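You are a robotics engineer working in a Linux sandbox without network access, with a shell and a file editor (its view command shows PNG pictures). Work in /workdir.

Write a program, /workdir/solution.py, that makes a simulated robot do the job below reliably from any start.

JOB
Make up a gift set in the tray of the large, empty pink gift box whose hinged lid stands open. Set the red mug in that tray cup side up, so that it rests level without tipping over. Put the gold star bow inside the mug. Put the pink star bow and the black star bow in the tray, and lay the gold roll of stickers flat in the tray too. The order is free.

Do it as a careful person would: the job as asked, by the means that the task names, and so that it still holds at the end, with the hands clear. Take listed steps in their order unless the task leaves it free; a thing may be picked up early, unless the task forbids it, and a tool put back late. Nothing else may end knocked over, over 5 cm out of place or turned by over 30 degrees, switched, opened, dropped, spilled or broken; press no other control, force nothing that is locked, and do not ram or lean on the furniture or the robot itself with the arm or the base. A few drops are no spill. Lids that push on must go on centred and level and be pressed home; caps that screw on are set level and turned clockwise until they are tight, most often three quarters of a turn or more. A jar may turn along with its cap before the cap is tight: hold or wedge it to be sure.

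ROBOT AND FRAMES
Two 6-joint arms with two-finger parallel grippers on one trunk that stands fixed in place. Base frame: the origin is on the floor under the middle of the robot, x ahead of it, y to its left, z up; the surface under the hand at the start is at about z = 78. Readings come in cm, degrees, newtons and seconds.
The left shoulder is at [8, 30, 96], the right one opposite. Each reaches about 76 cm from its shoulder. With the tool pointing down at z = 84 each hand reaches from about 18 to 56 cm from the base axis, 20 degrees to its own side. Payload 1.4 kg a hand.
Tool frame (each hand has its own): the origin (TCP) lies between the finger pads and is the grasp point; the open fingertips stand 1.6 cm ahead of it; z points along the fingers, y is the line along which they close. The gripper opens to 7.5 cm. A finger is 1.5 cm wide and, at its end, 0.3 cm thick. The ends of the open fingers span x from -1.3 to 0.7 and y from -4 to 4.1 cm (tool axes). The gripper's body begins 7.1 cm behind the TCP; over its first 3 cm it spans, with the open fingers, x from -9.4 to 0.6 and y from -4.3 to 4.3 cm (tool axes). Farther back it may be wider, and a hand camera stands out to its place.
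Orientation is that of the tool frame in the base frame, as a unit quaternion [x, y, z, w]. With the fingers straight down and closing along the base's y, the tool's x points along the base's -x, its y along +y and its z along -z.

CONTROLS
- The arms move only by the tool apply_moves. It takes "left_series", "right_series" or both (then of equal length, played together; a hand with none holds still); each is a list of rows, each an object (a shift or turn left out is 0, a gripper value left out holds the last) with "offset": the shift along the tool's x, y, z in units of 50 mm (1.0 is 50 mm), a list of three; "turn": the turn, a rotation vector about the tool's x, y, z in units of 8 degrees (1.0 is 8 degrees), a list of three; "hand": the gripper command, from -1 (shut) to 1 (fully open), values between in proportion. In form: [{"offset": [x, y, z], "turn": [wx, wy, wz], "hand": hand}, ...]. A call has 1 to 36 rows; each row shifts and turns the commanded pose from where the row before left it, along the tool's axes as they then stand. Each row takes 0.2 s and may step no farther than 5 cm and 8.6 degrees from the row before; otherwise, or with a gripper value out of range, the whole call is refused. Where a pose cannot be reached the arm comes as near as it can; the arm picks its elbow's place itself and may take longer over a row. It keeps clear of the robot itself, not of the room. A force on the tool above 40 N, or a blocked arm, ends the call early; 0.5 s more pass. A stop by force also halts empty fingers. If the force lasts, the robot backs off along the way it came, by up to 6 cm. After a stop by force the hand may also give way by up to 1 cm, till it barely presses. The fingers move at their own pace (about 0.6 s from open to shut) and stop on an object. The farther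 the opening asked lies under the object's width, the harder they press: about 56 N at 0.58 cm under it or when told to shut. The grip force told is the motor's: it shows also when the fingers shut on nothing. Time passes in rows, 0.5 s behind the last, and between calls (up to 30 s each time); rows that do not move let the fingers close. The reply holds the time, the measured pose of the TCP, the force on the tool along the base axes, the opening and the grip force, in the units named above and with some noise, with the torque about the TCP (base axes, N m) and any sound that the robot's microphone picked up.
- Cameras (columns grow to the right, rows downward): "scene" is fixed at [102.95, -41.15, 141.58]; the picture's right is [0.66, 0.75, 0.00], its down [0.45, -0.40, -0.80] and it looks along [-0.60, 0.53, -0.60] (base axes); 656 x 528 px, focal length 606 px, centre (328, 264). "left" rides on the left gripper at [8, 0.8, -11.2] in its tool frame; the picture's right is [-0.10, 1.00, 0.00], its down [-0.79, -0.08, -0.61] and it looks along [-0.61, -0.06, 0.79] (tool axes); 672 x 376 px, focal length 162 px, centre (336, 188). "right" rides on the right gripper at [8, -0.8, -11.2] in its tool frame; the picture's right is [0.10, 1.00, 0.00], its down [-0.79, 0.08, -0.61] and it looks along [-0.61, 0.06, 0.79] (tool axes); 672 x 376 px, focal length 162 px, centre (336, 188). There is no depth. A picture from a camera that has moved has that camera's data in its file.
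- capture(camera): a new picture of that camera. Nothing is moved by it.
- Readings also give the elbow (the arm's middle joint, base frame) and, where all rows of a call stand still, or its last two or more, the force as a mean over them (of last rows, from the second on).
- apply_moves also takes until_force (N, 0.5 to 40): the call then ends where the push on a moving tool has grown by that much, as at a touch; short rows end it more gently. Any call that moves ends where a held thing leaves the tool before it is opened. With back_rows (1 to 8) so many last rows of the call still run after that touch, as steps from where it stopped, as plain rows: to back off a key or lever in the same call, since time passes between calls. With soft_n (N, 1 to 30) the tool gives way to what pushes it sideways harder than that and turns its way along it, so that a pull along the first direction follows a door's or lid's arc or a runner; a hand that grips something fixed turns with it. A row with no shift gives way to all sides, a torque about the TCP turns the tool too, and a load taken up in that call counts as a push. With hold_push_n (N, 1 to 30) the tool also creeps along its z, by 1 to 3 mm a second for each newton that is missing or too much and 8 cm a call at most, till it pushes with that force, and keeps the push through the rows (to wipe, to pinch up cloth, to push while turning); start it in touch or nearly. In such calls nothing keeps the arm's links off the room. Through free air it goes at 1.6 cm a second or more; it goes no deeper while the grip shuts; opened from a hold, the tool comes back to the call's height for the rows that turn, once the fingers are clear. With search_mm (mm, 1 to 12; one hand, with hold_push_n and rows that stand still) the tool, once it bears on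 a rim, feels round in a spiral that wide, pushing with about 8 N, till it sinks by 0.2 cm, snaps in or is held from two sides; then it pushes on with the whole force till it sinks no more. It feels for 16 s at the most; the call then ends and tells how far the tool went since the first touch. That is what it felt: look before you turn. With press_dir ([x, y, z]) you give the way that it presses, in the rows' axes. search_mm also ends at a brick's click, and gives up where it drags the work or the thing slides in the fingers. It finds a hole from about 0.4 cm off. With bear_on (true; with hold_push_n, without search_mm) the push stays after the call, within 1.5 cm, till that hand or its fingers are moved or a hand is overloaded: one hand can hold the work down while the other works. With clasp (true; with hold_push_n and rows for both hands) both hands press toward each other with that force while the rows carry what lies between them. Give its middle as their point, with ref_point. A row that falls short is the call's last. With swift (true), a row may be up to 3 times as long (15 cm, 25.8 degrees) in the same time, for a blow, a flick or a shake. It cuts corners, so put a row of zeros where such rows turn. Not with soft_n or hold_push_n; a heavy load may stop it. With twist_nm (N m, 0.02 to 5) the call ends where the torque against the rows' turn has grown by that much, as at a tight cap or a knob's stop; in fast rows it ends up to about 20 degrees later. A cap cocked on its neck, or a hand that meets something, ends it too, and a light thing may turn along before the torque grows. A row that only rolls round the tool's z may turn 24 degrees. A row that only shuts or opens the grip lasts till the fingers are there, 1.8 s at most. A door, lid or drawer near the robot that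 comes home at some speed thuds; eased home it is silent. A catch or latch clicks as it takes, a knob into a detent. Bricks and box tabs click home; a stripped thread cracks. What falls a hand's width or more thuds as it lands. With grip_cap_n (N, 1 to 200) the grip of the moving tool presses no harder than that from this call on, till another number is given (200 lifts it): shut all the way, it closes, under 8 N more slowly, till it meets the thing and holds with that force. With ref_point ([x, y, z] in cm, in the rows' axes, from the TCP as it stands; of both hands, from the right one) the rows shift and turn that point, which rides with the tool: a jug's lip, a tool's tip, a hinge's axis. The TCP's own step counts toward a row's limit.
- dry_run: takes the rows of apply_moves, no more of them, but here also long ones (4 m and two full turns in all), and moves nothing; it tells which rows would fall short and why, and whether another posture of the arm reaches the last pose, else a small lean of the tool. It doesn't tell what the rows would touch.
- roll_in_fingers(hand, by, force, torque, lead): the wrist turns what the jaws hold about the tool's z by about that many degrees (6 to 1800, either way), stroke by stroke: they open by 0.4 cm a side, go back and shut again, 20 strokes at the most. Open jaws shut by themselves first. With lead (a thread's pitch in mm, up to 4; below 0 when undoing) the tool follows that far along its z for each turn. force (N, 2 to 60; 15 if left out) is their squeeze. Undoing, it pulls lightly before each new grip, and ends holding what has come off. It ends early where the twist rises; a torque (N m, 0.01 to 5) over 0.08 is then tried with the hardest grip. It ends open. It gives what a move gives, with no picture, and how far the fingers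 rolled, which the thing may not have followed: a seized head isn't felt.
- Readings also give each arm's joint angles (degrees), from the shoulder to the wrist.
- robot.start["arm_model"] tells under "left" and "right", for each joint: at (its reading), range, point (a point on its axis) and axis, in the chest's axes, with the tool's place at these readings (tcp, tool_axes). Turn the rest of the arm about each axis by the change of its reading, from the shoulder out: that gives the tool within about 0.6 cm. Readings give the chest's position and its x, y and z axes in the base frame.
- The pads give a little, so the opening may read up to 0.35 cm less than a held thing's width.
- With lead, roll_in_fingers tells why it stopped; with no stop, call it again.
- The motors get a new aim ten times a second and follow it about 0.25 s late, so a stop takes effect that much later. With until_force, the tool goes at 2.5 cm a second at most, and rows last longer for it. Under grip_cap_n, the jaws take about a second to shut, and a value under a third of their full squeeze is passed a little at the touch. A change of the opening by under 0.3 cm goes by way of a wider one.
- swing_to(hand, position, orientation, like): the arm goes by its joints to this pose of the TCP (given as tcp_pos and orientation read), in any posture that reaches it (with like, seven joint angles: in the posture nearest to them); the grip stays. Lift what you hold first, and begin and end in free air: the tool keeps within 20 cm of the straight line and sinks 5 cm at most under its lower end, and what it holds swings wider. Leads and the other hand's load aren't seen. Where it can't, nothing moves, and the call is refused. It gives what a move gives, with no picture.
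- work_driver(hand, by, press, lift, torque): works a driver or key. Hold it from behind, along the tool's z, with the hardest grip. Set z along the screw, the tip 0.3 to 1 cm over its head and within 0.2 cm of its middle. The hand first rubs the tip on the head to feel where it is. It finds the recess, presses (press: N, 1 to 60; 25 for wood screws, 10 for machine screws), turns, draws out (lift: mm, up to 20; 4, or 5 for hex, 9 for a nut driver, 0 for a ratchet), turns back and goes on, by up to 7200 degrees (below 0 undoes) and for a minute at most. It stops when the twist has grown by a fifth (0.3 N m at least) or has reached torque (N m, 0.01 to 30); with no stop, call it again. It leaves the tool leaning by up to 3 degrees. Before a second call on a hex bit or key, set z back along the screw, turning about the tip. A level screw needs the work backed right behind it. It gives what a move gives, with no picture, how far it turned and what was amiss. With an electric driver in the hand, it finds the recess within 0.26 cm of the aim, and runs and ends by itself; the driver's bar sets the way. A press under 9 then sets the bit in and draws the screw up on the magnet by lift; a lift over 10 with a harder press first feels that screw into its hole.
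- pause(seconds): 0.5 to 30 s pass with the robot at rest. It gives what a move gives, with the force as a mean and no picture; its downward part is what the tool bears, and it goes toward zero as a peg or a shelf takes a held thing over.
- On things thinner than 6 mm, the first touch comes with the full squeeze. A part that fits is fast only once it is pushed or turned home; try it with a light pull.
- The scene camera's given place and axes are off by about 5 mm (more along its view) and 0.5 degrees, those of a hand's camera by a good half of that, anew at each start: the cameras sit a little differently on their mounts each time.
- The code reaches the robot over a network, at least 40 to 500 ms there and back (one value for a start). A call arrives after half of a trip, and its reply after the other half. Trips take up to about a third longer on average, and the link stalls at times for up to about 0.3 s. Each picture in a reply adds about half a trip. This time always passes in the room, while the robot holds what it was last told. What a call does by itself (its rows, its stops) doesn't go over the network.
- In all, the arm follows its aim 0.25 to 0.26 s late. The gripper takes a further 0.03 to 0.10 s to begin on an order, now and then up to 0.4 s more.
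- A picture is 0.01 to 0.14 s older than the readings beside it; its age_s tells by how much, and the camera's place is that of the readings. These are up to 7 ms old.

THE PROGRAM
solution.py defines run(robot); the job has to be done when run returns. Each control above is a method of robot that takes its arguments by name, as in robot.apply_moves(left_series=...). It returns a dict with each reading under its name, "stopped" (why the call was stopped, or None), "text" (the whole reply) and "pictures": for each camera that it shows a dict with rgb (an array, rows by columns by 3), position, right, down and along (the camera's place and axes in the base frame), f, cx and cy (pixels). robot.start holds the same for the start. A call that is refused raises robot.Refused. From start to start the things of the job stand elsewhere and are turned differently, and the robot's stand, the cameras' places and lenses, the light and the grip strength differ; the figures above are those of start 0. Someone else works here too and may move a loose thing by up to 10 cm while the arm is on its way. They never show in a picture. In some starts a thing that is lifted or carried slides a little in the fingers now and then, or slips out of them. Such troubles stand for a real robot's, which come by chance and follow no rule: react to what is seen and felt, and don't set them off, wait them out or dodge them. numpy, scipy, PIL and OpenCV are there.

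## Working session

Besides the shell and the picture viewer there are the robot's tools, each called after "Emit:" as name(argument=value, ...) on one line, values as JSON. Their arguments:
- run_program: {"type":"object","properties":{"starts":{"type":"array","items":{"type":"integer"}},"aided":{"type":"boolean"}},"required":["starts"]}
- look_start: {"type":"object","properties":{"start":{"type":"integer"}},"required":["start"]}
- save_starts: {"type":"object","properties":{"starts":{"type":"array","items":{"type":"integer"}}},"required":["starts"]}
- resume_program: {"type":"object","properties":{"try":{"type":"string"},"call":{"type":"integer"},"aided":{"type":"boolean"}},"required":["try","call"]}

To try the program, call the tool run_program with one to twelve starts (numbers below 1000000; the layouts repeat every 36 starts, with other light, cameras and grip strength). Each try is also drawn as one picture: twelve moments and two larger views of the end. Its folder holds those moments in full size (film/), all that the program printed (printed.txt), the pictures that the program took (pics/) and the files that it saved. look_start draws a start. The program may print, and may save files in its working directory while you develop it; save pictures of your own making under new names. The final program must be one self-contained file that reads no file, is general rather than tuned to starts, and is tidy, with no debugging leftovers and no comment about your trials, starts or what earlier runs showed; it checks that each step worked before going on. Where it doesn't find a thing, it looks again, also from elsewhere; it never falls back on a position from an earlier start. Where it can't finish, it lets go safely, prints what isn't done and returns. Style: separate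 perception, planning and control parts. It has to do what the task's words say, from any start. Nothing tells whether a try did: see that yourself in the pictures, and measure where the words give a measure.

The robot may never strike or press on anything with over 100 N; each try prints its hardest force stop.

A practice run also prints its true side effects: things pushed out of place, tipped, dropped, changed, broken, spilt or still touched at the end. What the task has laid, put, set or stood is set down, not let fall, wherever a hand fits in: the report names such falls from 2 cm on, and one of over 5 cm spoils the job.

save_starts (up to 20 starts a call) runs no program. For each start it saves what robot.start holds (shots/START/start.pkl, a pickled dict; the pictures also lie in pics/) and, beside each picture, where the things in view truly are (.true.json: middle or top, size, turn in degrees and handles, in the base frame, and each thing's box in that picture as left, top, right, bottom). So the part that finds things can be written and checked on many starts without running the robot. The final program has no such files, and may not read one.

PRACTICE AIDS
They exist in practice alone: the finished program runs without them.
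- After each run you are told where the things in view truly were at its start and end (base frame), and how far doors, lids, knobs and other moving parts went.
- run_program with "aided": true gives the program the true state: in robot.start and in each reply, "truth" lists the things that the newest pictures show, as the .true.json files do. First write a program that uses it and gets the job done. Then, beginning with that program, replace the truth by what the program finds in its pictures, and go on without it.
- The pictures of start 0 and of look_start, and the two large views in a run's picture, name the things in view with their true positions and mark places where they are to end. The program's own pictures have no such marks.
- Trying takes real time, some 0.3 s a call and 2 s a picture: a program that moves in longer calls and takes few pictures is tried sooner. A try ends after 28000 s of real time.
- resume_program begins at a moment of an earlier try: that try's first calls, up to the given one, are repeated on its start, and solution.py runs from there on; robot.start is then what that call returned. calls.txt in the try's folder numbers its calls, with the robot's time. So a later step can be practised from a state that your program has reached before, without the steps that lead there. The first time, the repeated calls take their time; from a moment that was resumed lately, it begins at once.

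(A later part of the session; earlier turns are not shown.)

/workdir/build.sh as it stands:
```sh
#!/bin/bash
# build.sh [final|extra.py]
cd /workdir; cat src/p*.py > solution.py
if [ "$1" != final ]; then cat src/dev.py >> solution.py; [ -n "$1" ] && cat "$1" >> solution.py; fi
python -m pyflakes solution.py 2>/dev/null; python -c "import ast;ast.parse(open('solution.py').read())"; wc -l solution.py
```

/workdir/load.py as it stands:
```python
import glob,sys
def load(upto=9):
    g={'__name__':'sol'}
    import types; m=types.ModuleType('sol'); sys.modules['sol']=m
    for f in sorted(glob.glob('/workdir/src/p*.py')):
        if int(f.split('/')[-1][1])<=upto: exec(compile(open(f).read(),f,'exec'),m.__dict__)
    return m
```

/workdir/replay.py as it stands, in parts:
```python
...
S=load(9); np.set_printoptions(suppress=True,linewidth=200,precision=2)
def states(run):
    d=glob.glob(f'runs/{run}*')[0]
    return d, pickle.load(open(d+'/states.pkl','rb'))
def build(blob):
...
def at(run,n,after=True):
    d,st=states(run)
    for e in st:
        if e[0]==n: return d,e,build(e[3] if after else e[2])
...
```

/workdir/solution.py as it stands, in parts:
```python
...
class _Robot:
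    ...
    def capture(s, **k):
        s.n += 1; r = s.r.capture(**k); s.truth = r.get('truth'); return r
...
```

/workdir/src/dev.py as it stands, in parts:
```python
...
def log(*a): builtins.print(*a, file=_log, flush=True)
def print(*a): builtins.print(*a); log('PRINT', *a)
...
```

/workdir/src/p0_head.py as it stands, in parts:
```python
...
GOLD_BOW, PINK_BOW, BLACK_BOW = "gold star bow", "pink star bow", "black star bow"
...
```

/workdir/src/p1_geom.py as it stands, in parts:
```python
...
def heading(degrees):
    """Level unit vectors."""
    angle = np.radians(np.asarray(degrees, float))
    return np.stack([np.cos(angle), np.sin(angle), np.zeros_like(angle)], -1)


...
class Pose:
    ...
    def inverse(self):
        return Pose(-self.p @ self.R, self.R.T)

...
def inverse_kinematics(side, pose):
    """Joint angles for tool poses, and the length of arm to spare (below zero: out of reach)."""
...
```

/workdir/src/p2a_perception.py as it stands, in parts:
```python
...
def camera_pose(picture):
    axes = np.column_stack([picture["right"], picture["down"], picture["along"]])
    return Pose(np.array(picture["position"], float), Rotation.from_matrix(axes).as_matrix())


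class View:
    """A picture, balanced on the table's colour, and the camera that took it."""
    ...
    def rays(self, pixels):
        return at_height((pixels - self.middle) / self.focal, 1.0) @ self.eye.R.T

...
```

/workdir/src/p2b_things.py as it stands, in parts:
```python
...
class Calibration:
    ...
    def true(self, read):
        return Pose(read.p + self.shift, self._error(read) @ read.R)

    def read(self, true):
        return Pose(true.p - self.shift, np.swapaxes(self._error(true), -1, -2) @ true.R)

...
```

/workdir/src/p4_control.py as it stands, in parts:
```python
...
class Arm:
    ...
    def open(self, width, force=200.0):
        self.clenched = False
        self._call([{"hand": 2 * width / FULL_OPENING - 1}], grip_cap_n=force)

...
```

View /workdir/v/a.png

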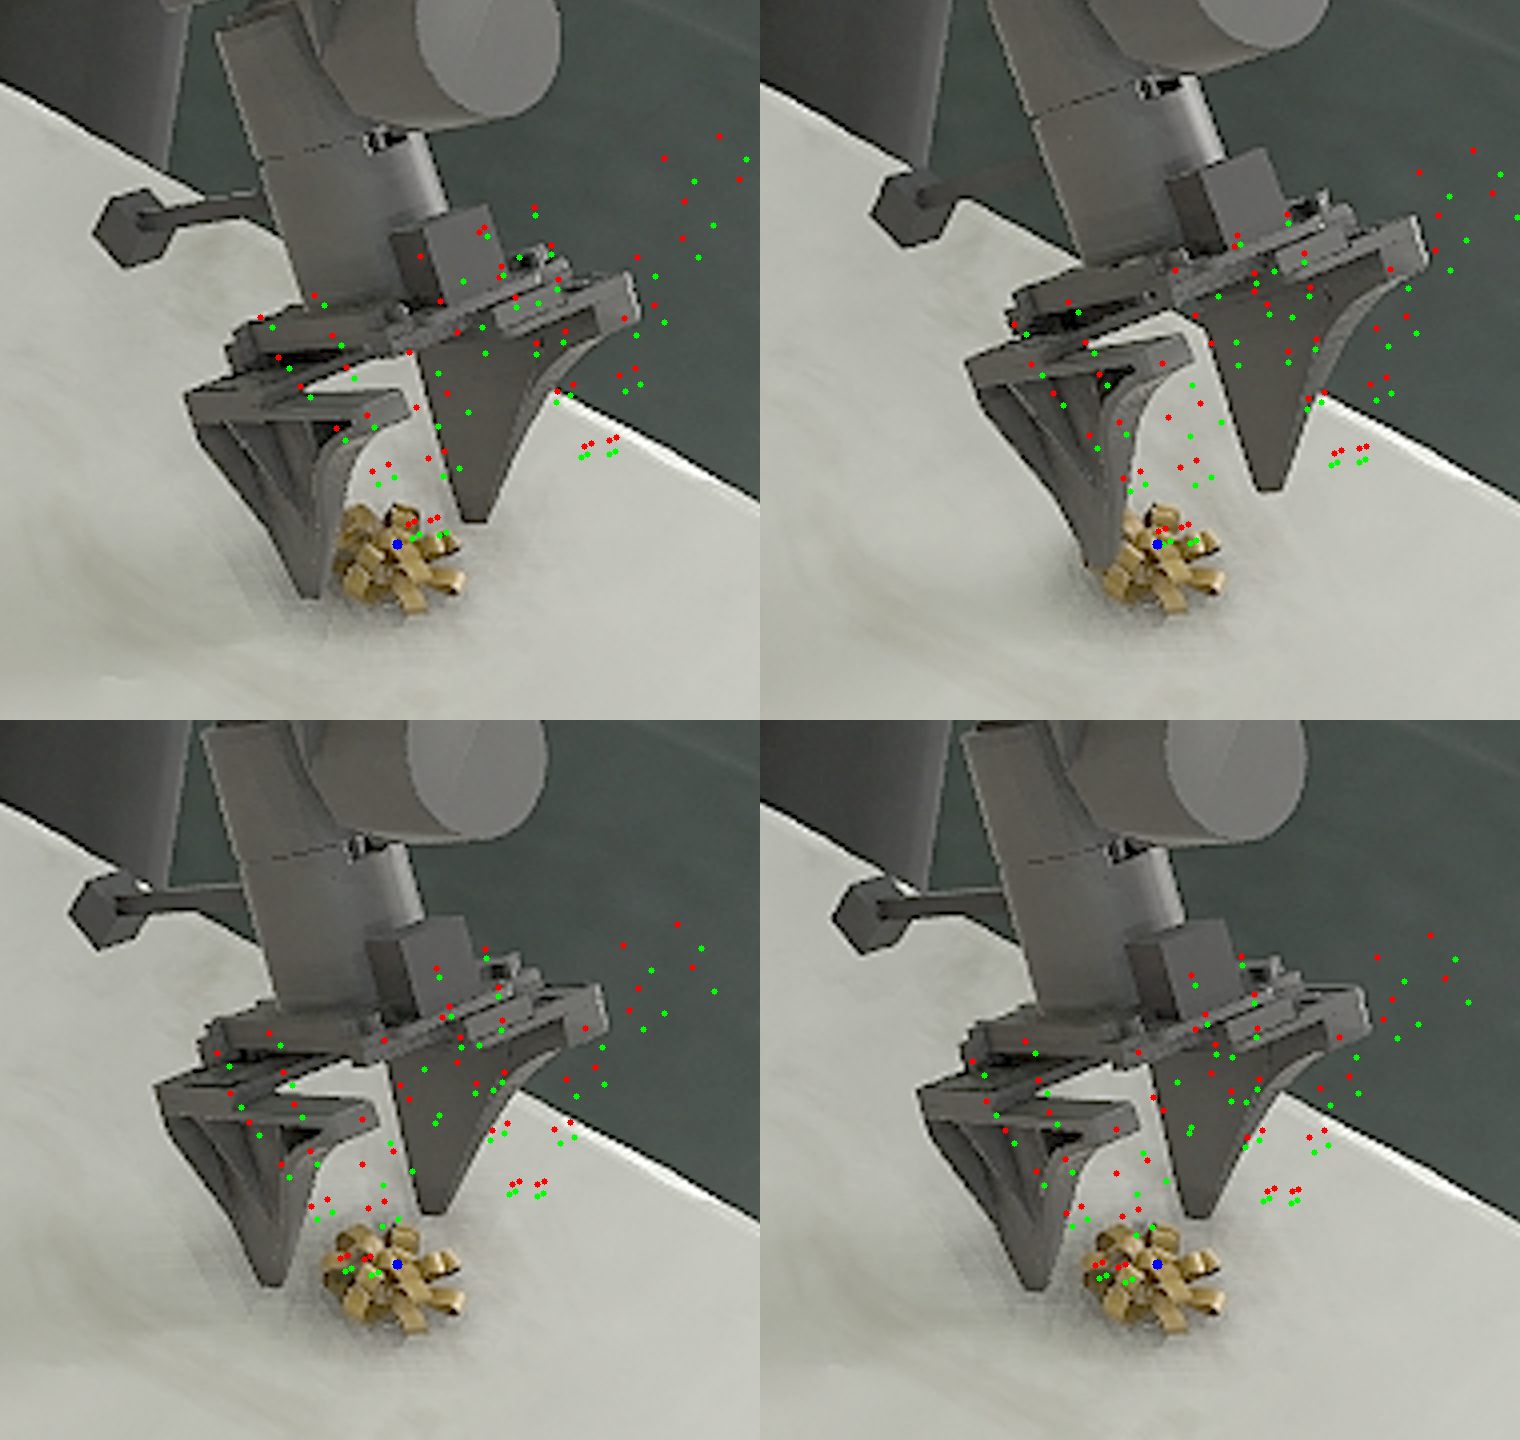

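```bash
cd /workdir && cat > t_472d.py <<'E'
from replay import *
import cv2
d='runs/041_start472/pics/'
def pic(f):
    c=json.load(open(d+f+'.json')); c['rgb']=np.array(Image.open(d+f+'.png').convert('RGB')); return c
dd,e,(W,A,g)=at('040_start472',14,False); arm=A['right']
ims=[]
for r in ('018_right','021_right','025_right','029_right'):
    h=pic(r); read=S.camera_pose(h)@arm.told_mount.inverse()
    v=S.View(h); tool=arm.calibration.true(read); v.eye=tool@arm.calibration.mount
    m=(v.member[S.GOLD_BOW]>.5); m[:, :300]=0; m[:,385:]=0; m[200:]=0
    ys,xs=np.nonzero(m); c=np.array([(xs.min()+xs.max())/2,(ys.min()+ys.max())/2]); w=xs.max()-xs.min()+1
    ray=v.rays(c); P=v.eye.p+ray*162*5.1/w
    print(r,h['age_s'],read.p,'px',c,w,'bow seen at',P,'-> hand off by',np.array([64.1,3,78.9])-P)
    ims.append(h['rgb'][120:260,200:480])
Image.fromarray(np.vstack([np.hstack(ims[:2]),np.hstack(ims[2:])])).resize((1680,840),Image.BICUBIC).save('v/a.png')
E
python3 t_472d.py; grep -n "def inverse_kinematics" -A45 src/p1_geom.py
```

```text
018_right 0.047 [64.75  5.08 85.09] px [345. 172.] 55 bow seen at [66.38  5.88 83.52] -> hand off by [-2.28 -2.88 -4.62]
021_right 0.039 [64.54  4.93 84.5 ] px [348. 141.] 59 bow seen at [65.03  5.04 80.45] -> hand off by [-0.93 -2.04 -1.55]
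025_right 0.042 [62.73  3.83 82.03] px [341.5 185.5] 46 bow seen at [66.89  6.08 80.81] -> hand off by [-2.79 -3.08 -1.91]
029_right 0.041 [62.63  3.75 81.54] px [342. 183.] 47 bow seen at [66.4   5.78 80.12] -> hand off by [-2.3  -2.78 -1.22]
145:def inverse_kinematics(side, pose):
146-    """Joint angles for tool poses, and the length of arm to spare (below zero: out of reach)."""
147-    wrist = pose.outward(WRIST_IN_TOOL) - SWING_AXIS[side]
148-    swing = bearing(wrist)
149-    m = turn(2, -swing) @ pose.R @ FINGERS_DOWN
150-    pitch = np.pi + np.arctan2(m[..., 0, 2], m[..., 2, 2])
151-    lean = -np.arcsin(np.clip(m[..., 1, 2], -1, 1))
152-    roll = np.arctan2(m[..., 1, 0], m[..., 1, 1])
153-    out = length(wrist[..., :2]) - SHOULDER_OUT - WRIST_LINK * np.sin(pitch)
154-    up = wrist[..., 2] - SHOULDER_Z - WRIST_LINK * np.cos(pitch)
155-    span = np.hypot(out, up)
156-    bend = np.arccos(np.clip((span ** 2 - UPPER_ARM ** 2 - FOREARM ** 2) / (2 * UPPER_ARM * FOREARM), -1, 1))
157-    shoulder = np.arctan2(out, up) - np.arctan2(FOREARM * np.sin(bend), UPPER_ARM + FOREARM * np.cos(bend))
158-    elbow = bend + np.radians(ELBOW_STRAIGHT)
159-    angles = [np.radians(swing), shoulder, elbow, pitch - shoulder - elbow, lean, roll]
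160-    return np.degrees(np.stack(angles, -1)), UPPER_ARM + FOREARM - span
161-
162-
163-def arm_points(side, joints):
164-    """Shoulder, elbow, wrist pitch joint and wrist middle."""
165-    ahead = heading(joints[..., 0])
166-    points = [SWING_AXIS[side] + SHOULDER_OUT * ahead + SHOULDER_Z * UP]
167-    slants = np.cumsum(joints[..., 1:4], -1) - [0.0, ELBOW_STRAIGHT, 0.0]
168-    for k, link in enumerate((UPPER_ARM, FOREARM, WRIST_LINK)):
169-        slant = np.radians(slants[..., k, None])
170-        points.append(points[-1] + link * (np.sin(slant) * ahead + np.cos(slant) * UP))
171-    return np.stack(points, -2)
172-
173-
174-def wrist_axes(joints):
175-    pitch = joints[..., 1:4].sum(-1) - 180.0
176-    return turn(2, joints[..., 0]) @ turn(1, pitch) @ turn(0, joints[..., 4]) @ turn(2, joints[..., 5]) @ FINGERS_DOWN
177-
178-
179-# A finger's cross-sections in the tool frame: z, the least and the greatest x, thickness.
180-FINGER = np.array([[1.6, -0.9, 0.6, 0.3], [-0.5, -3.0, 0.7, 0.7], [-2.3, -4.6, 0.7, 1.3],
181-                   [-4.1, -6.6, 0.7, 1.95], [-5.3, -10.0, 0.7, 2.3], [-6.8, -10.0, 0.7, 2.3]])
182-GRIPPER_BODY = np.array([[-10.4, -5.0, -9.0], [0.8, 5.0, -6.2]])
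183-CAMERA_IN_TOOL = np.array([8.6, 0.0, -11.9])
184-GRIP_POINT = np.array([-0.3, 0.0, 0.6])
185-
186-
187-def finger_corners(opening, sign):
188-    """The four corners of each cross-section of one finger, in the tool frame."""
189-    return np.array([[[x, sign * (opening / 2 + y), z] for x in (low, high) for y in (0, thick)]
190-                     for z, low, high, thick in FINGER])
```

View /workdir/v/a.png

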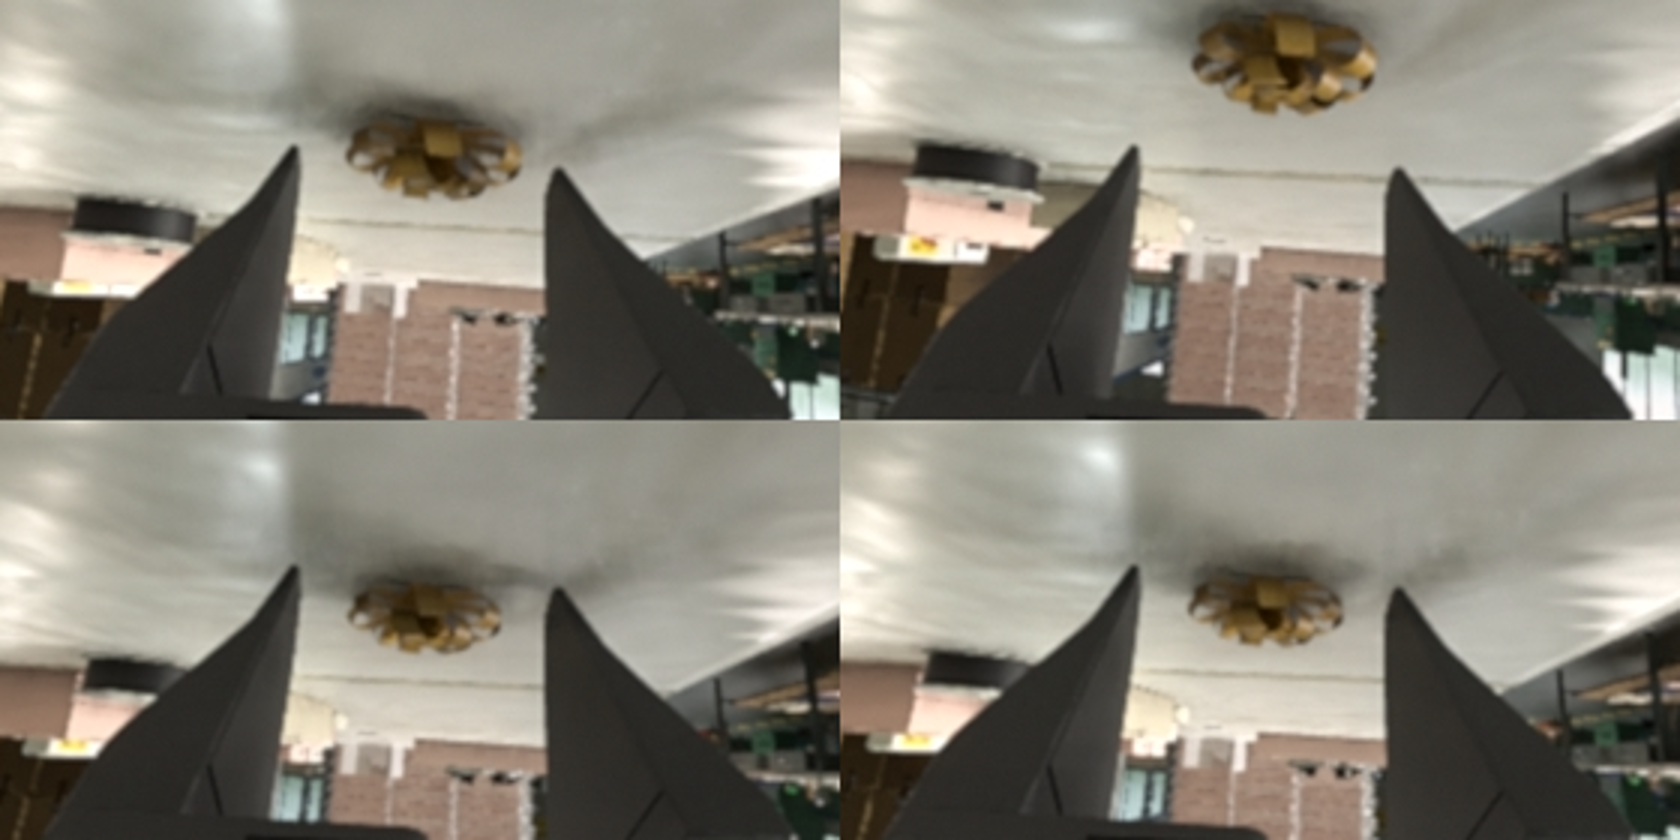

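```bash
cd /workdir && cat src/p0_head.py src/p1_geom.py src/p2a_perception.py > solution.py && cat >> solution.py <<'E'
def bow(h):
    v=View(h)
    m=(v.member[GOLD_BOW]>.5); m[:, :300]=0; m[:,400:]=0; m[200:]=0
    ys,xs=np.nonzero(m); c=np.array([(xs.min()+xs.max())/2,(ys.min()+ys.max())/2]); w=xs.max()-xs.min()+1
    return c,w,np.round(v.eye.p+v.rays(c)*162*5.1/w,1)
def run(robot):
    rs=[robot.capture(camera='right') for k in range(14)]
    print(rs[0]['text'])
    for r in rs:
        h=r['pictures']['right']; print(r.get('t'),h['position'],h['along'],*bow(h))
E
```

```text
(no output)
```

Emit:
resume_program(try="040_start472", call=13, aided=true)

```text
start 472: the program ran to its end; ended at 28 s after 14 calls; force stops 0; side effects: none; picture: runs/042_start472/film.png
truly, at the start (base frame, cm): mug middle [67.0, -20.1, 82.7], turned 64.0 degrees; pink large magnetic gift box tray top [51.6, -57.3, 78.2], turned -137.0 degrees; star bow middle [64.1, 3.0, 78.9], turned -150.0 degrees; star bow middle [58.0, -26.6, 78.9], turned -50.0 degrees; star bow middle [37.7, -14.2, 78.9], turned -1.0 degrees; seal sticker roll middle [26.7, -44.5, 79.5], turned 52.0 degrees; black rag middle [34.9, -32.1, 78.2]; cord offcut middle [17.6, -48.7, 78.2]; large magnetic gift box middle [51.6, -57.3, 81.5], turned -137.0 degrees
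truly, at the end (base frame, cm): mug middle [67.0, -20.1, 82.7], turned 64.0 degrees; pink large magnetic gift box tray top [51.6, -57.3, 78.2], turned -137.0 degrees; star bow middle [64.1, 3.0, 78.9], turned -150.0 degrees; star bow middle [58.0, -26.6, 78.9], turned -50.0 degrees; star bow middle [37.7, -14.2, 78.9], turned -1.0 degrees; seal sticker roll middle [26.7, -44.5, 79.5], turned 52.0 degrees; ribbon spool middle [93.3, -2.8, 79.4], turned 151.0 degrees; sliding gift box middle [103.2, 9.9, 80.2], turned 135.0 degrees
taken
None [52.79 -1.68 85.94] [ 0.8692  0.494  -0.0212] [345. 172.] 55 [65.4  6.4 84.2]
None [52.6  -1.81 85.44] [ 0.8687  0.4938 -0.0392] [344.5 175.5] 54 [65.5  6.4 83.7]
None [52.43 -1.93 85.31] [ 0.8683  0.4936 -0.0492] [344.5 173. ] 54 [65.3  6.3 83.2]
None [52.48 -1.88 85.38] [ 0.8685  0.4935 -0.0476] [345.5 164. ] 56 [64.8  6.1 82.5]
None [52.48 -1.87 85.38] [ 0.8685  0.4935 -0.0473] [346.  155.5] 57 [64.5  5.9 81.8]
None [52.47 -1.88 85.36] [ 0.8685  0.4935 -0.0479] [347.5 147. ] 58 [64.2  5.9 81.1]
None [52.61 -1.82 85.58] [ 0.8687  0.4938 -0.0392] [348. 141.] 59 [64.2  5.8 81. ]
None [52.61 -1.82 85.58] [ 0.8687  0.4938 -0.0391] [348. 141.] 59 [64.2  5.8 81. ]
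None [52.61 -1.82 85.58] [ 0.8687  0.4938 -0.0391] [348. 141.] 59 [64.2  5.8 81. ]
None [52.61 -1.81 85.58] [ 0.8687  0.4938 -0.0391] [348. 141.] 59 [64.2  5.8 81. ]
None [52.61 -1.81 85.58] [ 0.8687  0.4938 -0.039 ] [348. 141.] 59 [64.2  5.8 81. ]
None [52.61 -1.81 85.58] [ 0.8687  0.4938 -0.039 ] [348. 141.] 59 [64.2  5.8 81. ]
None [52.61 -1.81 85.58] [ 0.8687  0.4938 -0.039 ] [348. 141.] 59 [64.2  5.8 81. ]
None [52.61 -1.81 85.58] [ 0.8687  0.4938 -0.039 ] [348. 141.] 59 [64.2  5.8 81. ]
```

```bash
cd /workdir && ./build.sh; grep -n "ELBOW_STRAIGHT =\|UPPER_ARM\b.*=" src/p*.py | head; grep -n "def within_reach" -A14 src/p*.py; cat src/dev.py | sed -n 1,90p; sed -n 95,260p src/p3_planning.py
```

```text
2237 solution.py
src/p1_geom.py:120:UPPER_ARM, FOREARM, WRIST_LINK = 26.4, 25.21, 7.38
src/p1_geom.py:121:ELBOW_STRAIGHT = 13.77
src/p3_planning.py:435:def within_reach(side, poses):
src/p3_planning.py-436-    """The poses, drawn toward the shoulder as far as is needed to reach them."""
src/p3_planning.py-437-    for _ in range(3):
src/p3_planning.py-438-        joints, spare = inverse_kinematics(side, poses)
src/p3_planning.py-439-        poses = poses.shifted(heading(joints[..., 0]) * np.minimum(spare - LEAST_SPARE - 0.01, 0.0)[..., None])
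src/p3_planning.py-440-    return poses
src/p3_planning.py-441-
src/p3_planning.py-442-
src/p3_planning.py-443-def plan_travel(world, calibration, start, goal, spheres):
src/p3_planning.py-444-    """A way from one raised pose to another that swings round the shoulder and rises as it must; or None.
src/p3_planning.py-445-
src/p3_planning.py-446-    It keeps its distance also where the hand hangs under it, and all the more the farther it is from its ends.
src/p3_planning.py-447-    """
src/p3_planning.py-448-    side, axis = calibration.side, SWING_AXIS[calibration.side]
src/p3_planning.py-449-    ends = []


# ---------------- development logging (not part of the final program) ----------------
import builtins, pickle, time, traceback
np.set_printoptions(suppress=True, linewidth=220, precision=2)
_log = None
_truth = {}
def log(*a): builtins.print(*a, file=_log, flush=True)
def print(*a): builtins.print(*a); log('PRINT', *a)
class _Robot:
    def __init__(s, r): s.r = r; s.start = r.start; s.Refused = r.Refused; s.n = 0; s.t = 0; s.truth = r.start.get('truth'); s.last = r.start
    def apply_moves(s, **k):
        s.n += 1; r = s.r.apply_moves(**k); s.t = r.get('t'); s.last = r; return r
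    def pause(s, **k):
        s.n += 1; r = s.r.pause(**k); s.t = r.get('t'); s.last = r; return r
    def swing_to(s, **k):
        try: r = s.r.swing_to(**k)
        except s.Refused as e: s.n += 1; log(f'  [{s.n}] ANCHOR refused {e}'); raise
        s.n += 1; key = k['hand'] + '_tcp_pos'; d = np.subtract(r[key], s.last[key])
        if length(d) > 0.6 or r['stopped']: log(f'  [{s.n}] ANCHOR moved {d}', r['stopped'])
        s.t = r.get('t'); s.last = r; return r
    def capture(s, **k):
        s.n += 1; r = s.r.capture(**k); s.truth = r.get('truth'); return r
    def __getattr__(s, k): return getattr(s.r, k)
def _wrap(cls, name, before=None, after=None):
    f = getattr(cls, name)
    def g(self, *a, **k):
        x = before(self, *a, **k) if before else None
        try: r = f(self, *a, **k)
        except Setback:
            if after and name == '_call': after(self, None, x, *a, **k)
            raise
        if after: after(self, r, x, *a, **k)
        return r
    setattr(cls, name, g)
def _called(arm, r, x, rows, **k):
    R = arm.robot.last; side = arm.side
    extra = [key for key in R if 'reach' in key or 'sound' in key or 'heard' in key]
    log(f"  [{arm.robot.n}] t{arm.robot.t} {side[0]} rows {len(rows)} at {arm.pose.p} {tool_angles(arm.pose.R).round()} lag {arm.read.p - x.p} {(inverse_kinematics(side, arm.read)[0] - inverse_kinematics(side, x)[0]).round(1)} F {np.round(R[side + '_ft_force'])} w {arm.opening} g {R[side + '_grasp_force']}", R['stopped'] or '', *[(e, R[e]) for e in extra])
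def _ended(kind):
    def f(arm, r, n, target, *a, **k): log(f'  {kind} {arm.robot.n - n} err {target.p - arm.pose.p} rot {length(to_vector(target.R.T @ arm.pose.R)):.1f}')
    return f
_wrap(Arm, 'settle', lambda arm, *a, **k: arm.robot.n, _ended('settled'))
_wrap(Arm, 'lower', lambda arm, *a, **k: arm.robot.n, _ended('lowered'))
_wrap(Arm, '_call', lambda arm, *a, **k: arm.aim, _called)
def _state(job): return pickle.dumps(dict(box=None if job.world.box is None else vars(job.world.box), things={k: vars(v) for k, v in job.world.things.items()},
    handle=job.world.handle, held=job.world.held, bow_let_go=job.world.bow_let_go, bow_seen=job.world.bow_seen_in_mug, clutter=(job.world.clutter*255).astype(np.uint8), grip=job.grip and vars(job.grip.pose),
    arms={s: dict(read=vars(a.read), opening=a.opening, told=vars(a.told_mount), mount=vars(a.calibration.mount), fitted=a.mount_fitted, twist=a.calibration.twist, shift=a.calibration.shift, known=a.calibration.known) for s, a in job.arms.items()}))
_states = []
def _looked(job, r, x, arm=None, *a, **k):
    side = arm.side if isinstance(arm, Arm) else 'scene'
    T = job.robot.truth
    _states.append((job.robot.n, side, x, _state(job), T)); pickle.dump(_states, open('states.pkl', 'wb'))
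    W = job.world; o = f"LOOK [{job.robot.n}] {side} {r}"
    if side != 'scene': o += f" twist {arm.calibration.twist.round(1)} shift {arm.calibration.shift}"
    if job.grip: o += f" grip {job.grip.pose.p} up {(arm.pose.R @ job.grip.pose.R[:, 2]) if side != 'scene' else ''}"
    o += ' | ' + ' '.join(f"{n[:6]}{p.p[:2].round(1)}" for n, p in W.things.items()) + f" h{len(W.handle_bearings())}"
    log(o)
    if T and W.box is not None:
        b = [t for t in T if t['name'] == 'large magnetic gift box']
        if b: _truth['box'] = Pose(at_height(np.array(b[0]['centre']), 78.0), turn(2, b[0]['yaw'] + 90))
        X = W.box @ _truth['box'].inverse() if 'box' in _truth else Pose(np.zeros(3), np.eye(3))
        o = '     truth'
        for t in T:
            if t['name'] in ('mug', 'star bow', 'seal sticker roll'):
                c = np.array(t['centre'], float)
                if t['name'] == 'mug': c -= 1.9 * heading(t['yaw'])
                c = X.outward(c); o += f" {t['name'][:4]}{c.round(1)}" + (f"tilt{t.get('tilt')}" if t.get('tilt') else '')
                if side != 'scene' and length(c - arm.pose.p) < 9: o += f"<tool {arm.pose.inward(c).round(1)}>"
        log(o)
_wrap(Job, 'look', lambda job, *a, **k: _state(job), _looked)
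_wrap(Job, 'look_from_afar', lambda job, *a, **k: _state(job), _looked)
_wrap(Job, 'pick', lambda job, arm, m: log(f"PICK {m.name} {m.side} {tool_angles(m.axes).round()} rim {m.rim} -> {m.goal} {m.wish.p} cost {m.cost:.1f}"))
_wrap(Job, 'set_down', lambda job, arm, goal, wish: log(f"SET {goal} {wish and wish.p}"))
_gim = gold_in_mug
def gold_in_mug(view, mug):
    g = _gim(view, mug)
    if g is not None or apart(view.eye.p, mug.p) < 9: log('GOLD', g, round(float(apart(view.eye.p, mug.p)), 1))
    return g
for _n in ('search', 'inspect', 'recover', 'look_into_mug'): _wrap(Job, _n, lambda job, _n=_n: log(_n.upper(), job.world.missing(), job.world.unseen))
_run = run
def run(robot):
    global _log
    _log = open('log.txt', 'w'); t0 = time.process_time()
    try: _run(_Robot(robot))
    except Exception:
        log(traceback.format_exc()); builtins.print(traceback.format_exc()[-600:])
    log('cpu', time.process_time() - t0)
    return (gap - spheres[:, 3]).min(-1)


def gap_cost(gap):
    return np.where(gap < 0.1, np.inf, 3.0 * ramp(gap, 2.2, 0.4) ** 2 + 20.0 * ramp(gap, 0.5, 0.1))


def reach_cost(calibration, poses):
    joints, spare = inverse_kinematics(calibration.side, calibration.read(poses))
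    margin = np.minimum(joints - JOINT_LOW, JOINT_HIGH - joints).min(-1)
    cost = 1.5 * ramp(spare, 3.2, 0.6) ** 2 + 5.0 * ramp(spare, 0.8, LEAST_SPARE) + ramp(margin, 10.0, 0.0) ** 2
    return np.where((spare < LEAST_SPARE) | (margin < 0.0), np.inf, cost)


# ---- Poses at a thing ----------------------------------------------------------------

def rim_sides(name):
    return np.array([1, -1] if name == MUG else [0])


def rim_depths():
    """For each of TILTS, how deep the fingers can straddle the mug's wall before the inner one meets the rim."""
    z = np.linspace(FINGER[0, 0], -4.0, 57)
    edges = np.vstack([np.column_stack([np.interp(-z, -FINGER[:, 0], FINGER[:, k]), 0 * z, z]) for k in (1, 2)])
    ahead, _, height = np.moveaxis(tool_axes(0.0, TILTS) @ (edges - GRIP_POINT).T, 1, 0)
    return np.where(np.abs(ahead) > 2.6, height - height.min(1, keepdims=True), np.inf).min(1)


RIM_DEPTHS = rim_depths()


def tip_height(name, axes):
    """Of the fingertips over the foot of a thing that they hold."""
    if name != MUG:
        return HANDLING[name].tip_height
    tilt = np.degrees(np.arctan2(-axes[..., 2, 0], -axes[..., 2, 2]))
    return np.maximum(HANDLING[MUG].tip_height, KINDS[MUG].height - np.interp(tilt, TILTS, RIM_DEPTHS))


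def grasp_pose(name, foot, axes, rim):
    """The tool with these axes about a thing that stands on `foot`; the mug is pinched at its rim."""
    beside = (KINDS[MUG].radius - MUG_WALL / 2) * np.asarray(rim)[..., None] * axes[..., 1]
    height = foot[..., 2] + tip_height(name, axes) - (axes[..., 2, :] @ FINGERTIPS.T).min(-1)
    return Pose(at_height(foot + beside - axes @ GRIP_POINT, height), axes)


def first_grip(name, side, tool, pose, rim):
    """The grip on a thing that stands at `pose`, once the pads have squared it between them."""
    held = Pose(tool.p, tool_axes(*tool_angles(tool.R)[:2])).inverse() @ pose
    held.p[1] = -rim * (KINDS[MUG].radius - MUG_WALL / 2)
    return Grip(name, side, held, rim)


def setting_pose(world, grip, foot, axes):
    """The tool with these axes where the held thing's foot is at `foot`, or as low as the ground allows."""
    kind = KINDS[grip.name]
    lowest = (np.vstack([grip.pose.outward(kind.radius * RIM), FINGERTIPS]) @ axes[2]).min()
    height = max(foot[2] - axes[2] @ grip.pose.p, world.on_ground(foot)[2] - lowest)
    return Pose(at_height(foot - axes @ grip.pose.outward(UP * min(kind.height / 2, 1.5)), height), axes)


def levelled(axes, grip):
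    """The nearest axes of the tool at which the held thing is upright."""
    up = axes @ grip.pose.R[:, 2]
    return from_vector(unit(np.cross(up, UP)) * np.degrees(np.arccos(np.clip(up[2], -1, 1)))) @ axes


def hover(name, pose):
    """Straight over a grasp, with the fingertips just clear of the thing's top."""
    return pose.shifted(UP * (KINDS[name].height - tip_height(name, pose.R) + 1.3))


def above(world, calibration, name, poses, feet):
    """Where the tool comes down from: high enough to look, and to lift a thing over the tray's wall.

    Near the end of the arm's reach, that is a little closer to the shoulder for small things.
    """
    rise = np.where(world.in_tray(feet) & (feet[..., 2] < TABLE_Z + 2), BOX_HEIGHT + 1.8, 3.0)
    tops = Pose(at_height(poses.p, np.maximum(poses.p[..., 2] + rise, TRAVEL_Z)), poses.R)
    if name == MUG:
        return tops
    joints, spare = inverse_kinematics(calibration.side, calibration.read(tops))
    pull = np.clip(3.0 - spare, 0.0, 0.3 * (tops.p[..., 2] - poses.p[..., 2]))
    return tops.shifted(-pull[..., None] * heading(joints[..., 0]))


def rate_poses(world, calibration, name, feet, opening, ignore):
    """The cost of having the tool at a thing on each of `feet`, indexed [foot, yaw, tilt, rim side].

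    The tool's yaw is counted from the arm's own bearing to the thing.
    """
    side, rims = calibration.side, rim_sides(name)
    cost = np.full((len(feet), len(YAWS), len(TILTS), len(rims)), np.inf)
    farthest = 52.0 + 26.0 * np.sin(np.radians(TILTS)) * np.cos(np.radians(YAWS[:, None])) + 3.0 * (name == MUG)
    index = np.nonzero((apart(feet, SWING_AXIS[side])[:, None, None, None] < farthest[..., None]) & (cost > 0))
    feet, yaw, tilt = feet[index[0]], YAWS[index[1]], TILTS[index[2]]
    poses = grasp_pose(name, feet, tool_axes(bearing(feet - SWING_AXIS[side]) + yaw, tilt), rims[index[3]])
    total = ((tilt - 20) / 40) ** 2 + 0.6 * (yaw / 60) ** 2
    if name == MUG:
        total += np.where(world.in_tray(feet), 4.0, 1.5) * (np.maximum(2.2 - RIM_DEPTHS[index[2]], 0.0) / 1.1) ** 3
    tops = above(world, calibration, name, poses, feet)
    total += np.maximum(reach_cost(calibration, poses), reach_cost(calibration, tops))
    alive = np.isfinite(total)
    total[alive] += gap_cost(clearance(world, poses[alive], gripper_spheres(opening), ignore))
    alive = np.isfinite(total) & ~world.in_tray(feet) & (feet[:, 2] < TABLE_Z + 2)
    if name != MUG and alive.any():
        swept = grid((-1.0, 0.5), np.linspace(-1, 1, 17) * (FULL_OPENING / 2 + 0.4), (1.4,))
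        swept = swept[np.abs(swept[:, 1]) > KINDS[name].radius]
        total[alive] += 2.0 * world.clutter_at(poses[alive].outward(swept)).mean(-1)
    cost[index] = total
    return cost


def grasp_cost(world, calibration, name, pose):
    gap = clearance(world, pose, gripper_spheres(HANDLING[name].approach), (name,))
    return reach_cost(calibration, pose) + gap_cost(gap)


def option_axes(side, foot, yaw, tilt):
    """The tool's axes for indices of `rate_poses`."""
    return tool_axes(bearing(foot - SWING_AXIS[side]) + YAWS[yaw], TILTS[tilt])


def slanted(name, held):
    """The costs of holding a thing at each tilt, if it need not stay quite level."""
    slant = np.abs(TILTS - TILTS[:, None]) / (HANDLING[name].slant + 1.0)
    return (held[:, :, None] + np.where(slant > 1, np.inf, slant ** 2)[..., None]).min(1)


def only(shape, *index):
    """Costs that allow just one choice."""
    costs = np.full(shape, np.inf)
    costs[index] = 0.0
    return costs


class Places:
    """The ways in which one hand can take a thing from each of several spots, or set it down there.

    Costs of its standing are indexed [spot, turn] and costs of its being held [turn, tilt, rim side];
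    the turn of a held thing counts from the tool's yaw. Only the mug, with its handle, has more than one turn.
    """

    def __init__(self, world, calibration, name, spots, goal=None):
        self.name, self.side, self.spots = name, calibration.side, spots
        self.turns = np.arange(len(RIM) if name == MUG else 1)
        self.yaws = self.turn_of(bearing(spots - SWING_AXIS[self.side])[:, None] + YAWS)
        self.standing = np.zeros((len(spots), len(self.turns)))
        self.holding = np.zeros((len(self.turns), 1, len(rim_sides(name))))
        if goal is None:
            self.cost = rate_poses(world, calibration, name, spots, HANDLING[name].approach, (name,))
            axes = tool_axes(bearing(spots[0] - SWING_AXIS[self.side]) + YAWS[:, None], TILTS)
            for missed in world.missed_axes(name):
                self.cost += 5.0 * ramp((axes * missed).sum((-2, -1)), 2.5, 3.0)[..., None]
            return
        ignore = (name, MUG, "handle") if MUG in (name, goal) else (name,)
        self.cost = rate_poses(world, calibration, name, spots, HANDLING[name].release, ignore)
        if goal != MUG:
            gap = room(world, spots + UP, ignore) - KINDS[name].radius
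            drop = np.interp(spots[:, 2] - world.on_ground(spots)[:, 2], DROPS, DROP_COSTS)
            self.standing += (gap_cost(gap - 0.2) + drop)[:, None]
        if name == MUG:
            handles = bearing(RIM)[:, None] + world.handle_bearings()
            gaps = room(world, spots[:, None, None] + handle_points(bearing(RIM))[:, [2, 3, 5]], ignore).min(-1)
            self.standing += gap_cost(gaps[:, self.turn_of(handles)].min(-1) - 1.0)
            from_pinch = np.abs(wrap(handles[..., None] - 90.0 * rim_sides(name))).min(1)
```

```bash
cd /workdir && grep -n "LEAST_SPARE =" src/*.py; cat > t_sing.py <<'E'
from replay import *
import re,os
rows=[]
for d in sorted(glob.glob('runs/03[5-9]_*')+glob.glob('runs/040_*')):
    if not os.path.exists(d+'/states.pkl'): continue
    st=pickle.load(open(d+'/states.pkl','rb')); by={e[0]:e for e in st}
    L=open(d+'/log.txt').read().split('\n'); name=None
    for l in L:
        m=re.match(r'PICK (.*?) (left|right)',l)
        if m: name,side=m.groups(); looks=[]; continue
        if l.startswith('SET') or l.startswith('RECOVER'): name=None
        m=re.match(r'LOOK \[(\d+)\] (left|right) (\w+)',l)
        if m and name:
            looks.append((int(m[1]),m[3]))
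            if len(looks)==2:
                (W0,A0,_),(W1,A1,_)=[build(by[n][3]) for n,_ in looks]
                j0,s0=S.inverse_kinematics(side,A0[side].read); j1,s1=S.inverse_kinematics(side,A1[side].read)
                if name in W0.things and name in W1.things:
                    dp=W1.things[name].p-W0.things[name].p; dp=dp-(A1[side].calibration.shift-A0[side].calibration.shift); rad=dp@S.heading(j0[0])
                else: dp=np.full(3,np.nan); rad=np.nan
                rows.append((s0,s1,j0[2]-13.77,j1[2]-13.77,rad,dp[2],d[5:],name,looks))
rows.sort(key=lambda r:r[0])
print(len(rows))
for r in rows[:45]: print('spare %.2f %.2f bend %.0f %.0f  radial %.1f dz %.1f'%r[:6],*r[6:])
a=np.array([r[:6] for r in rows])
for lo,hi in ((0,.5),(.5,1),(1,1.5),(1.5,2),(2,3),(3,5),(5,50)):
    k=(a[:,0]>=lo)&(a[:,0]<hi); print(lo,hi,k.sum(),np.nanmean(a[k,4:],0),np.nanstd(a[k,4:],0))
E
python3 t_sing.py
```

```text
src/p1_geom.py:122:LEAST_SPARE = 0.45   # of the arm's length: when it is stretched further, friction reads as a great force
360
spare 0.91 1.02 bend 22 23  radial 0.0 dz -0.0 036_start410 red mug [(148, 'True'), (150, 'True')]
spare 1.17 1.73 bend 24 30  radial 0.0 dz -0.0 038_start433 red mug [(173, 'True'), (175, 'True')]
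spare 1.32 2.18 bend 26 33  radial 0.2 dz 0.2 035_start339 red mug [(136, 'True'), (138, 'True')]
spare 1.50 2.11 bend 28 33  radial 0.0 dz 0.1 036_start398 red mug [(135, 'True'), (137, 'True')]
spare 1.52 1.20 bend 28 25  radial 0.1 dz -0.1 040_start482 red mug [(144, 'True'), (147, 'True')]
spare 1.52 2.18 bend 28 33  radial -0.1 dz 0.1 040_start471 red mug [(139, 'True'), (141, 'True')]
spare 1.68 1.50 bend 29 28  radial -1.8 dz -0.2 036_start410 red mug [(162, 'True'), (164, 'True'), (169, 'True'), (174, 'True')]
spare 1.72 1.84 bend 30 31  radial 0.1 dz 0.2 035_start375 red mug [(134, 'True'), (136, 'True')]
spare 1.77 2.44 bend 30 35  radial 0.2 dz 0.1 035_start303 red mug [(138, 'True'), (140, 'True')]
spare 1.97 2.31 bend 32 34  radial 0.1 dz 0.1 040_start483 red mug [(133, 'True'), (135, 'True')]
spare 2.00 2.13 bend 32 33  radial 0.3 dz -0.2 035_start327 red mug [(168, 'True'), (170, 'True')]
spare 2.06 2.08 bend 33 33  radial -0.1 dz -0.3 038_start435 red mug [(131, 'True'), (133, 'True')]
spare 2.20 2.68 bend 34 37  radial 0.1 dz -0.3 035_start354 red mug [(147, 'True'), (149, 'True')]
spare 2.31 2.61 bend 34 37  radial -0.1 dz 0.1 040_start502 red mug [(139, 'True'), (142, 'True')]
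spare 2.33 1.97 bend 35 32  radial -3.1 dz 0.0 037_start425 black star bow [(102, 'False'), (104, 'False')]
spare 2.40 0.52 bend 35 16  radial nan dz nan 040_start472 gold star bow [(34, 'False'), (37, 'False')]
spare 2.48 2.15 bend 36 33  radial -0.1 dz 0.2 038_start429 pink star bow [(79, 'True'), (81, 'False')]
spare 2.49 2.56 bend 36 36  radial 0.1 dz 0.0 035_start333 red mug [(144, 'True'), (146, 'True')]
spare 2.55 2.70 bend 36 37  radial 0.0 dz 0.0 035_start328 red mug [(144, 'True'), (146, 'True')]
spare 2.59 3.64 bend 36 43  radial 0.0 dz 0.0 040_start489 red mug [(139, 'True'), (141, 'True')]
spare 2.67 2.06 bend 37 32  radial 5.3 dz -0.1 038_start433 black star bow [(115, 'False'), (118, 'False')]
spare 2.68 0.96 bend 37 22  radial 0.1 dz -0.0 037_start423 black star bow [(100, 'False'), (103, 'False')]
spare 2.69 3.14 bend 37 40  radial -0.7 dz 0.4 040_start497 black star bow [(105, 'False'), (107, 'False'), (112, 'False')]
spare 2.69 2.93 bend 37 39  radial 0.1 dz -0.0 036_start397 black star bow [(105, 'False'), (107, 'False')]
spare 2.69 3.20 bend 37 41  radial 0.1 dz -0.1 040_start534 red mug [(155, 'True'), (157, 'True')]
spare 2.69 2.53 bend 37 36  radial 0.2 dz 0.1 036_start410 pink star bow [(89, 'True'), (91, 'False')]
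spare 2.71 1.96 bend 37 32  radial -0.2 dz 0.4 040_start502 black star bow [(111, 'False'), (113, 'False')]
spare 2.72 3.26 bend 37 41  radial 0.1 dz -0.1 040_start485 red mug [(135, 'True'), (137, 'True')]
spare 2.72 2.79 bend 37 38  radial 0.0 dz -0.0 035_start343 gold star bow [(11, 'True'), (13, 'False')]
spare 2.75 0.61 bend 38 18  radial 0.2 dz 0.0 038_start433 black star bow [(124, 'False'), (127, 'False')]
spare 2.75 2.77 bend 38 38  radial -7.3 dz -0.1 035_start343 black star bow [(105, 'False'), (107, 'False')]
spare 2.76 3.09 bend 38 40  radial -0.1 dz 0.3 040_start487 black star bow [(104, 'False'), (107, 'False')]
spare 2.77 3.16 bend 38 40  radial -0.2 dz 0.2 036_start397 pink star bow [(75, 'False'), (78, 'False')]
spare 2.77 2.00 bend 38 32  radial -0.2 dz 0.4 036_start408 black star bow [(104, 'False'), (107, 'False')]
spare 2.77 2.73 bend 38 37  radial 0.0 dz 0.2 040_start482 pink star bow [(78, 'True'), (81, 'False')]
spare 2.77 3.10 bend 38 40  radial -0.1 dz 0.1 036_start406 pink star bow [(77, 'True'), (80, 'True')]
spare 2.78 2.99 bend 38 39  radial -0.1 dz 0.1 040_start487 gold star bow [(11, 'True'), (13, 'False')]
spare 2.79 2.66 bend 38 37  radial 5.1 dz -0.8 036_start406 black star bow [(107, 'False'), (110, 'False')]
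spare 2.81 2.93 bend 38 39  radial -0.1 dz 0.1 038_start433 pink star bow [(78, 'False'), (81, 'False')]
spare 2.82 3.59 bend 38 43  radial -0.4 dz 0.1 040_start489 pink star bow [(78, 'True'), (80, 'True')]
spare 2.82 3.70 bend 38 44  radial -0.1 dz -0.1 038_start438 red mug [(129, 'True'), (131, 'True')]
spare 2.82 1.24 bend 38 25  radial 0.3 dz 0.4 036_start396 black star bow [(102, 'True'), (105, 'True')]
spare 2.82 3.96 bend 38 45  radial 0.7 dz -0.3 036_start407 black star bow [(118, 'True'), (120, 'False')]
spare 2.83 1.66 bend 38 29  radial -0.3 dz 0.2 038_start432 black star bow [(107, 'False'), (110, 'False')]
spare 2.83 2.31 bend 38 34  radial 0.4 dz -0.3 038_start428 black star bow [(107, 'True'), (109, 'True')]
0 0.5 0 [nan nan] [nan nan]
0.5 1 1 [ 0.05 -0.04] [0. 0.]
1 1.5 3 [0.08 0.12] [0.08 0.1 ]
1.5 2 7 [-0.17  0.  ] [0.66 0.15]
2 3 59 [0.06 0.06] [1.65 0.29]
3 5 43 [0.03 0.08] [0.56 0.2 ]
5 50 247 [-0.08  0.05] [0.9  0.18]/workdir/t_sing.py:27: RuntimeWarning: Mean of empty slice
  k=(a[:,0]>=lo)&(a[:,0]<hi); print(lo,hi,k.sum(),np.nanmean(a[k,4:],0),np.nanstd(a[k,4:],0))
numpy/lib/_nanfunctions_impl.py:2015: RuntimeWarning: Degrees of freedom <= 0 for slice.
  var = nanvar(a, axis=axis, dtype=dtype, out=out, ddof=ddof,
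```

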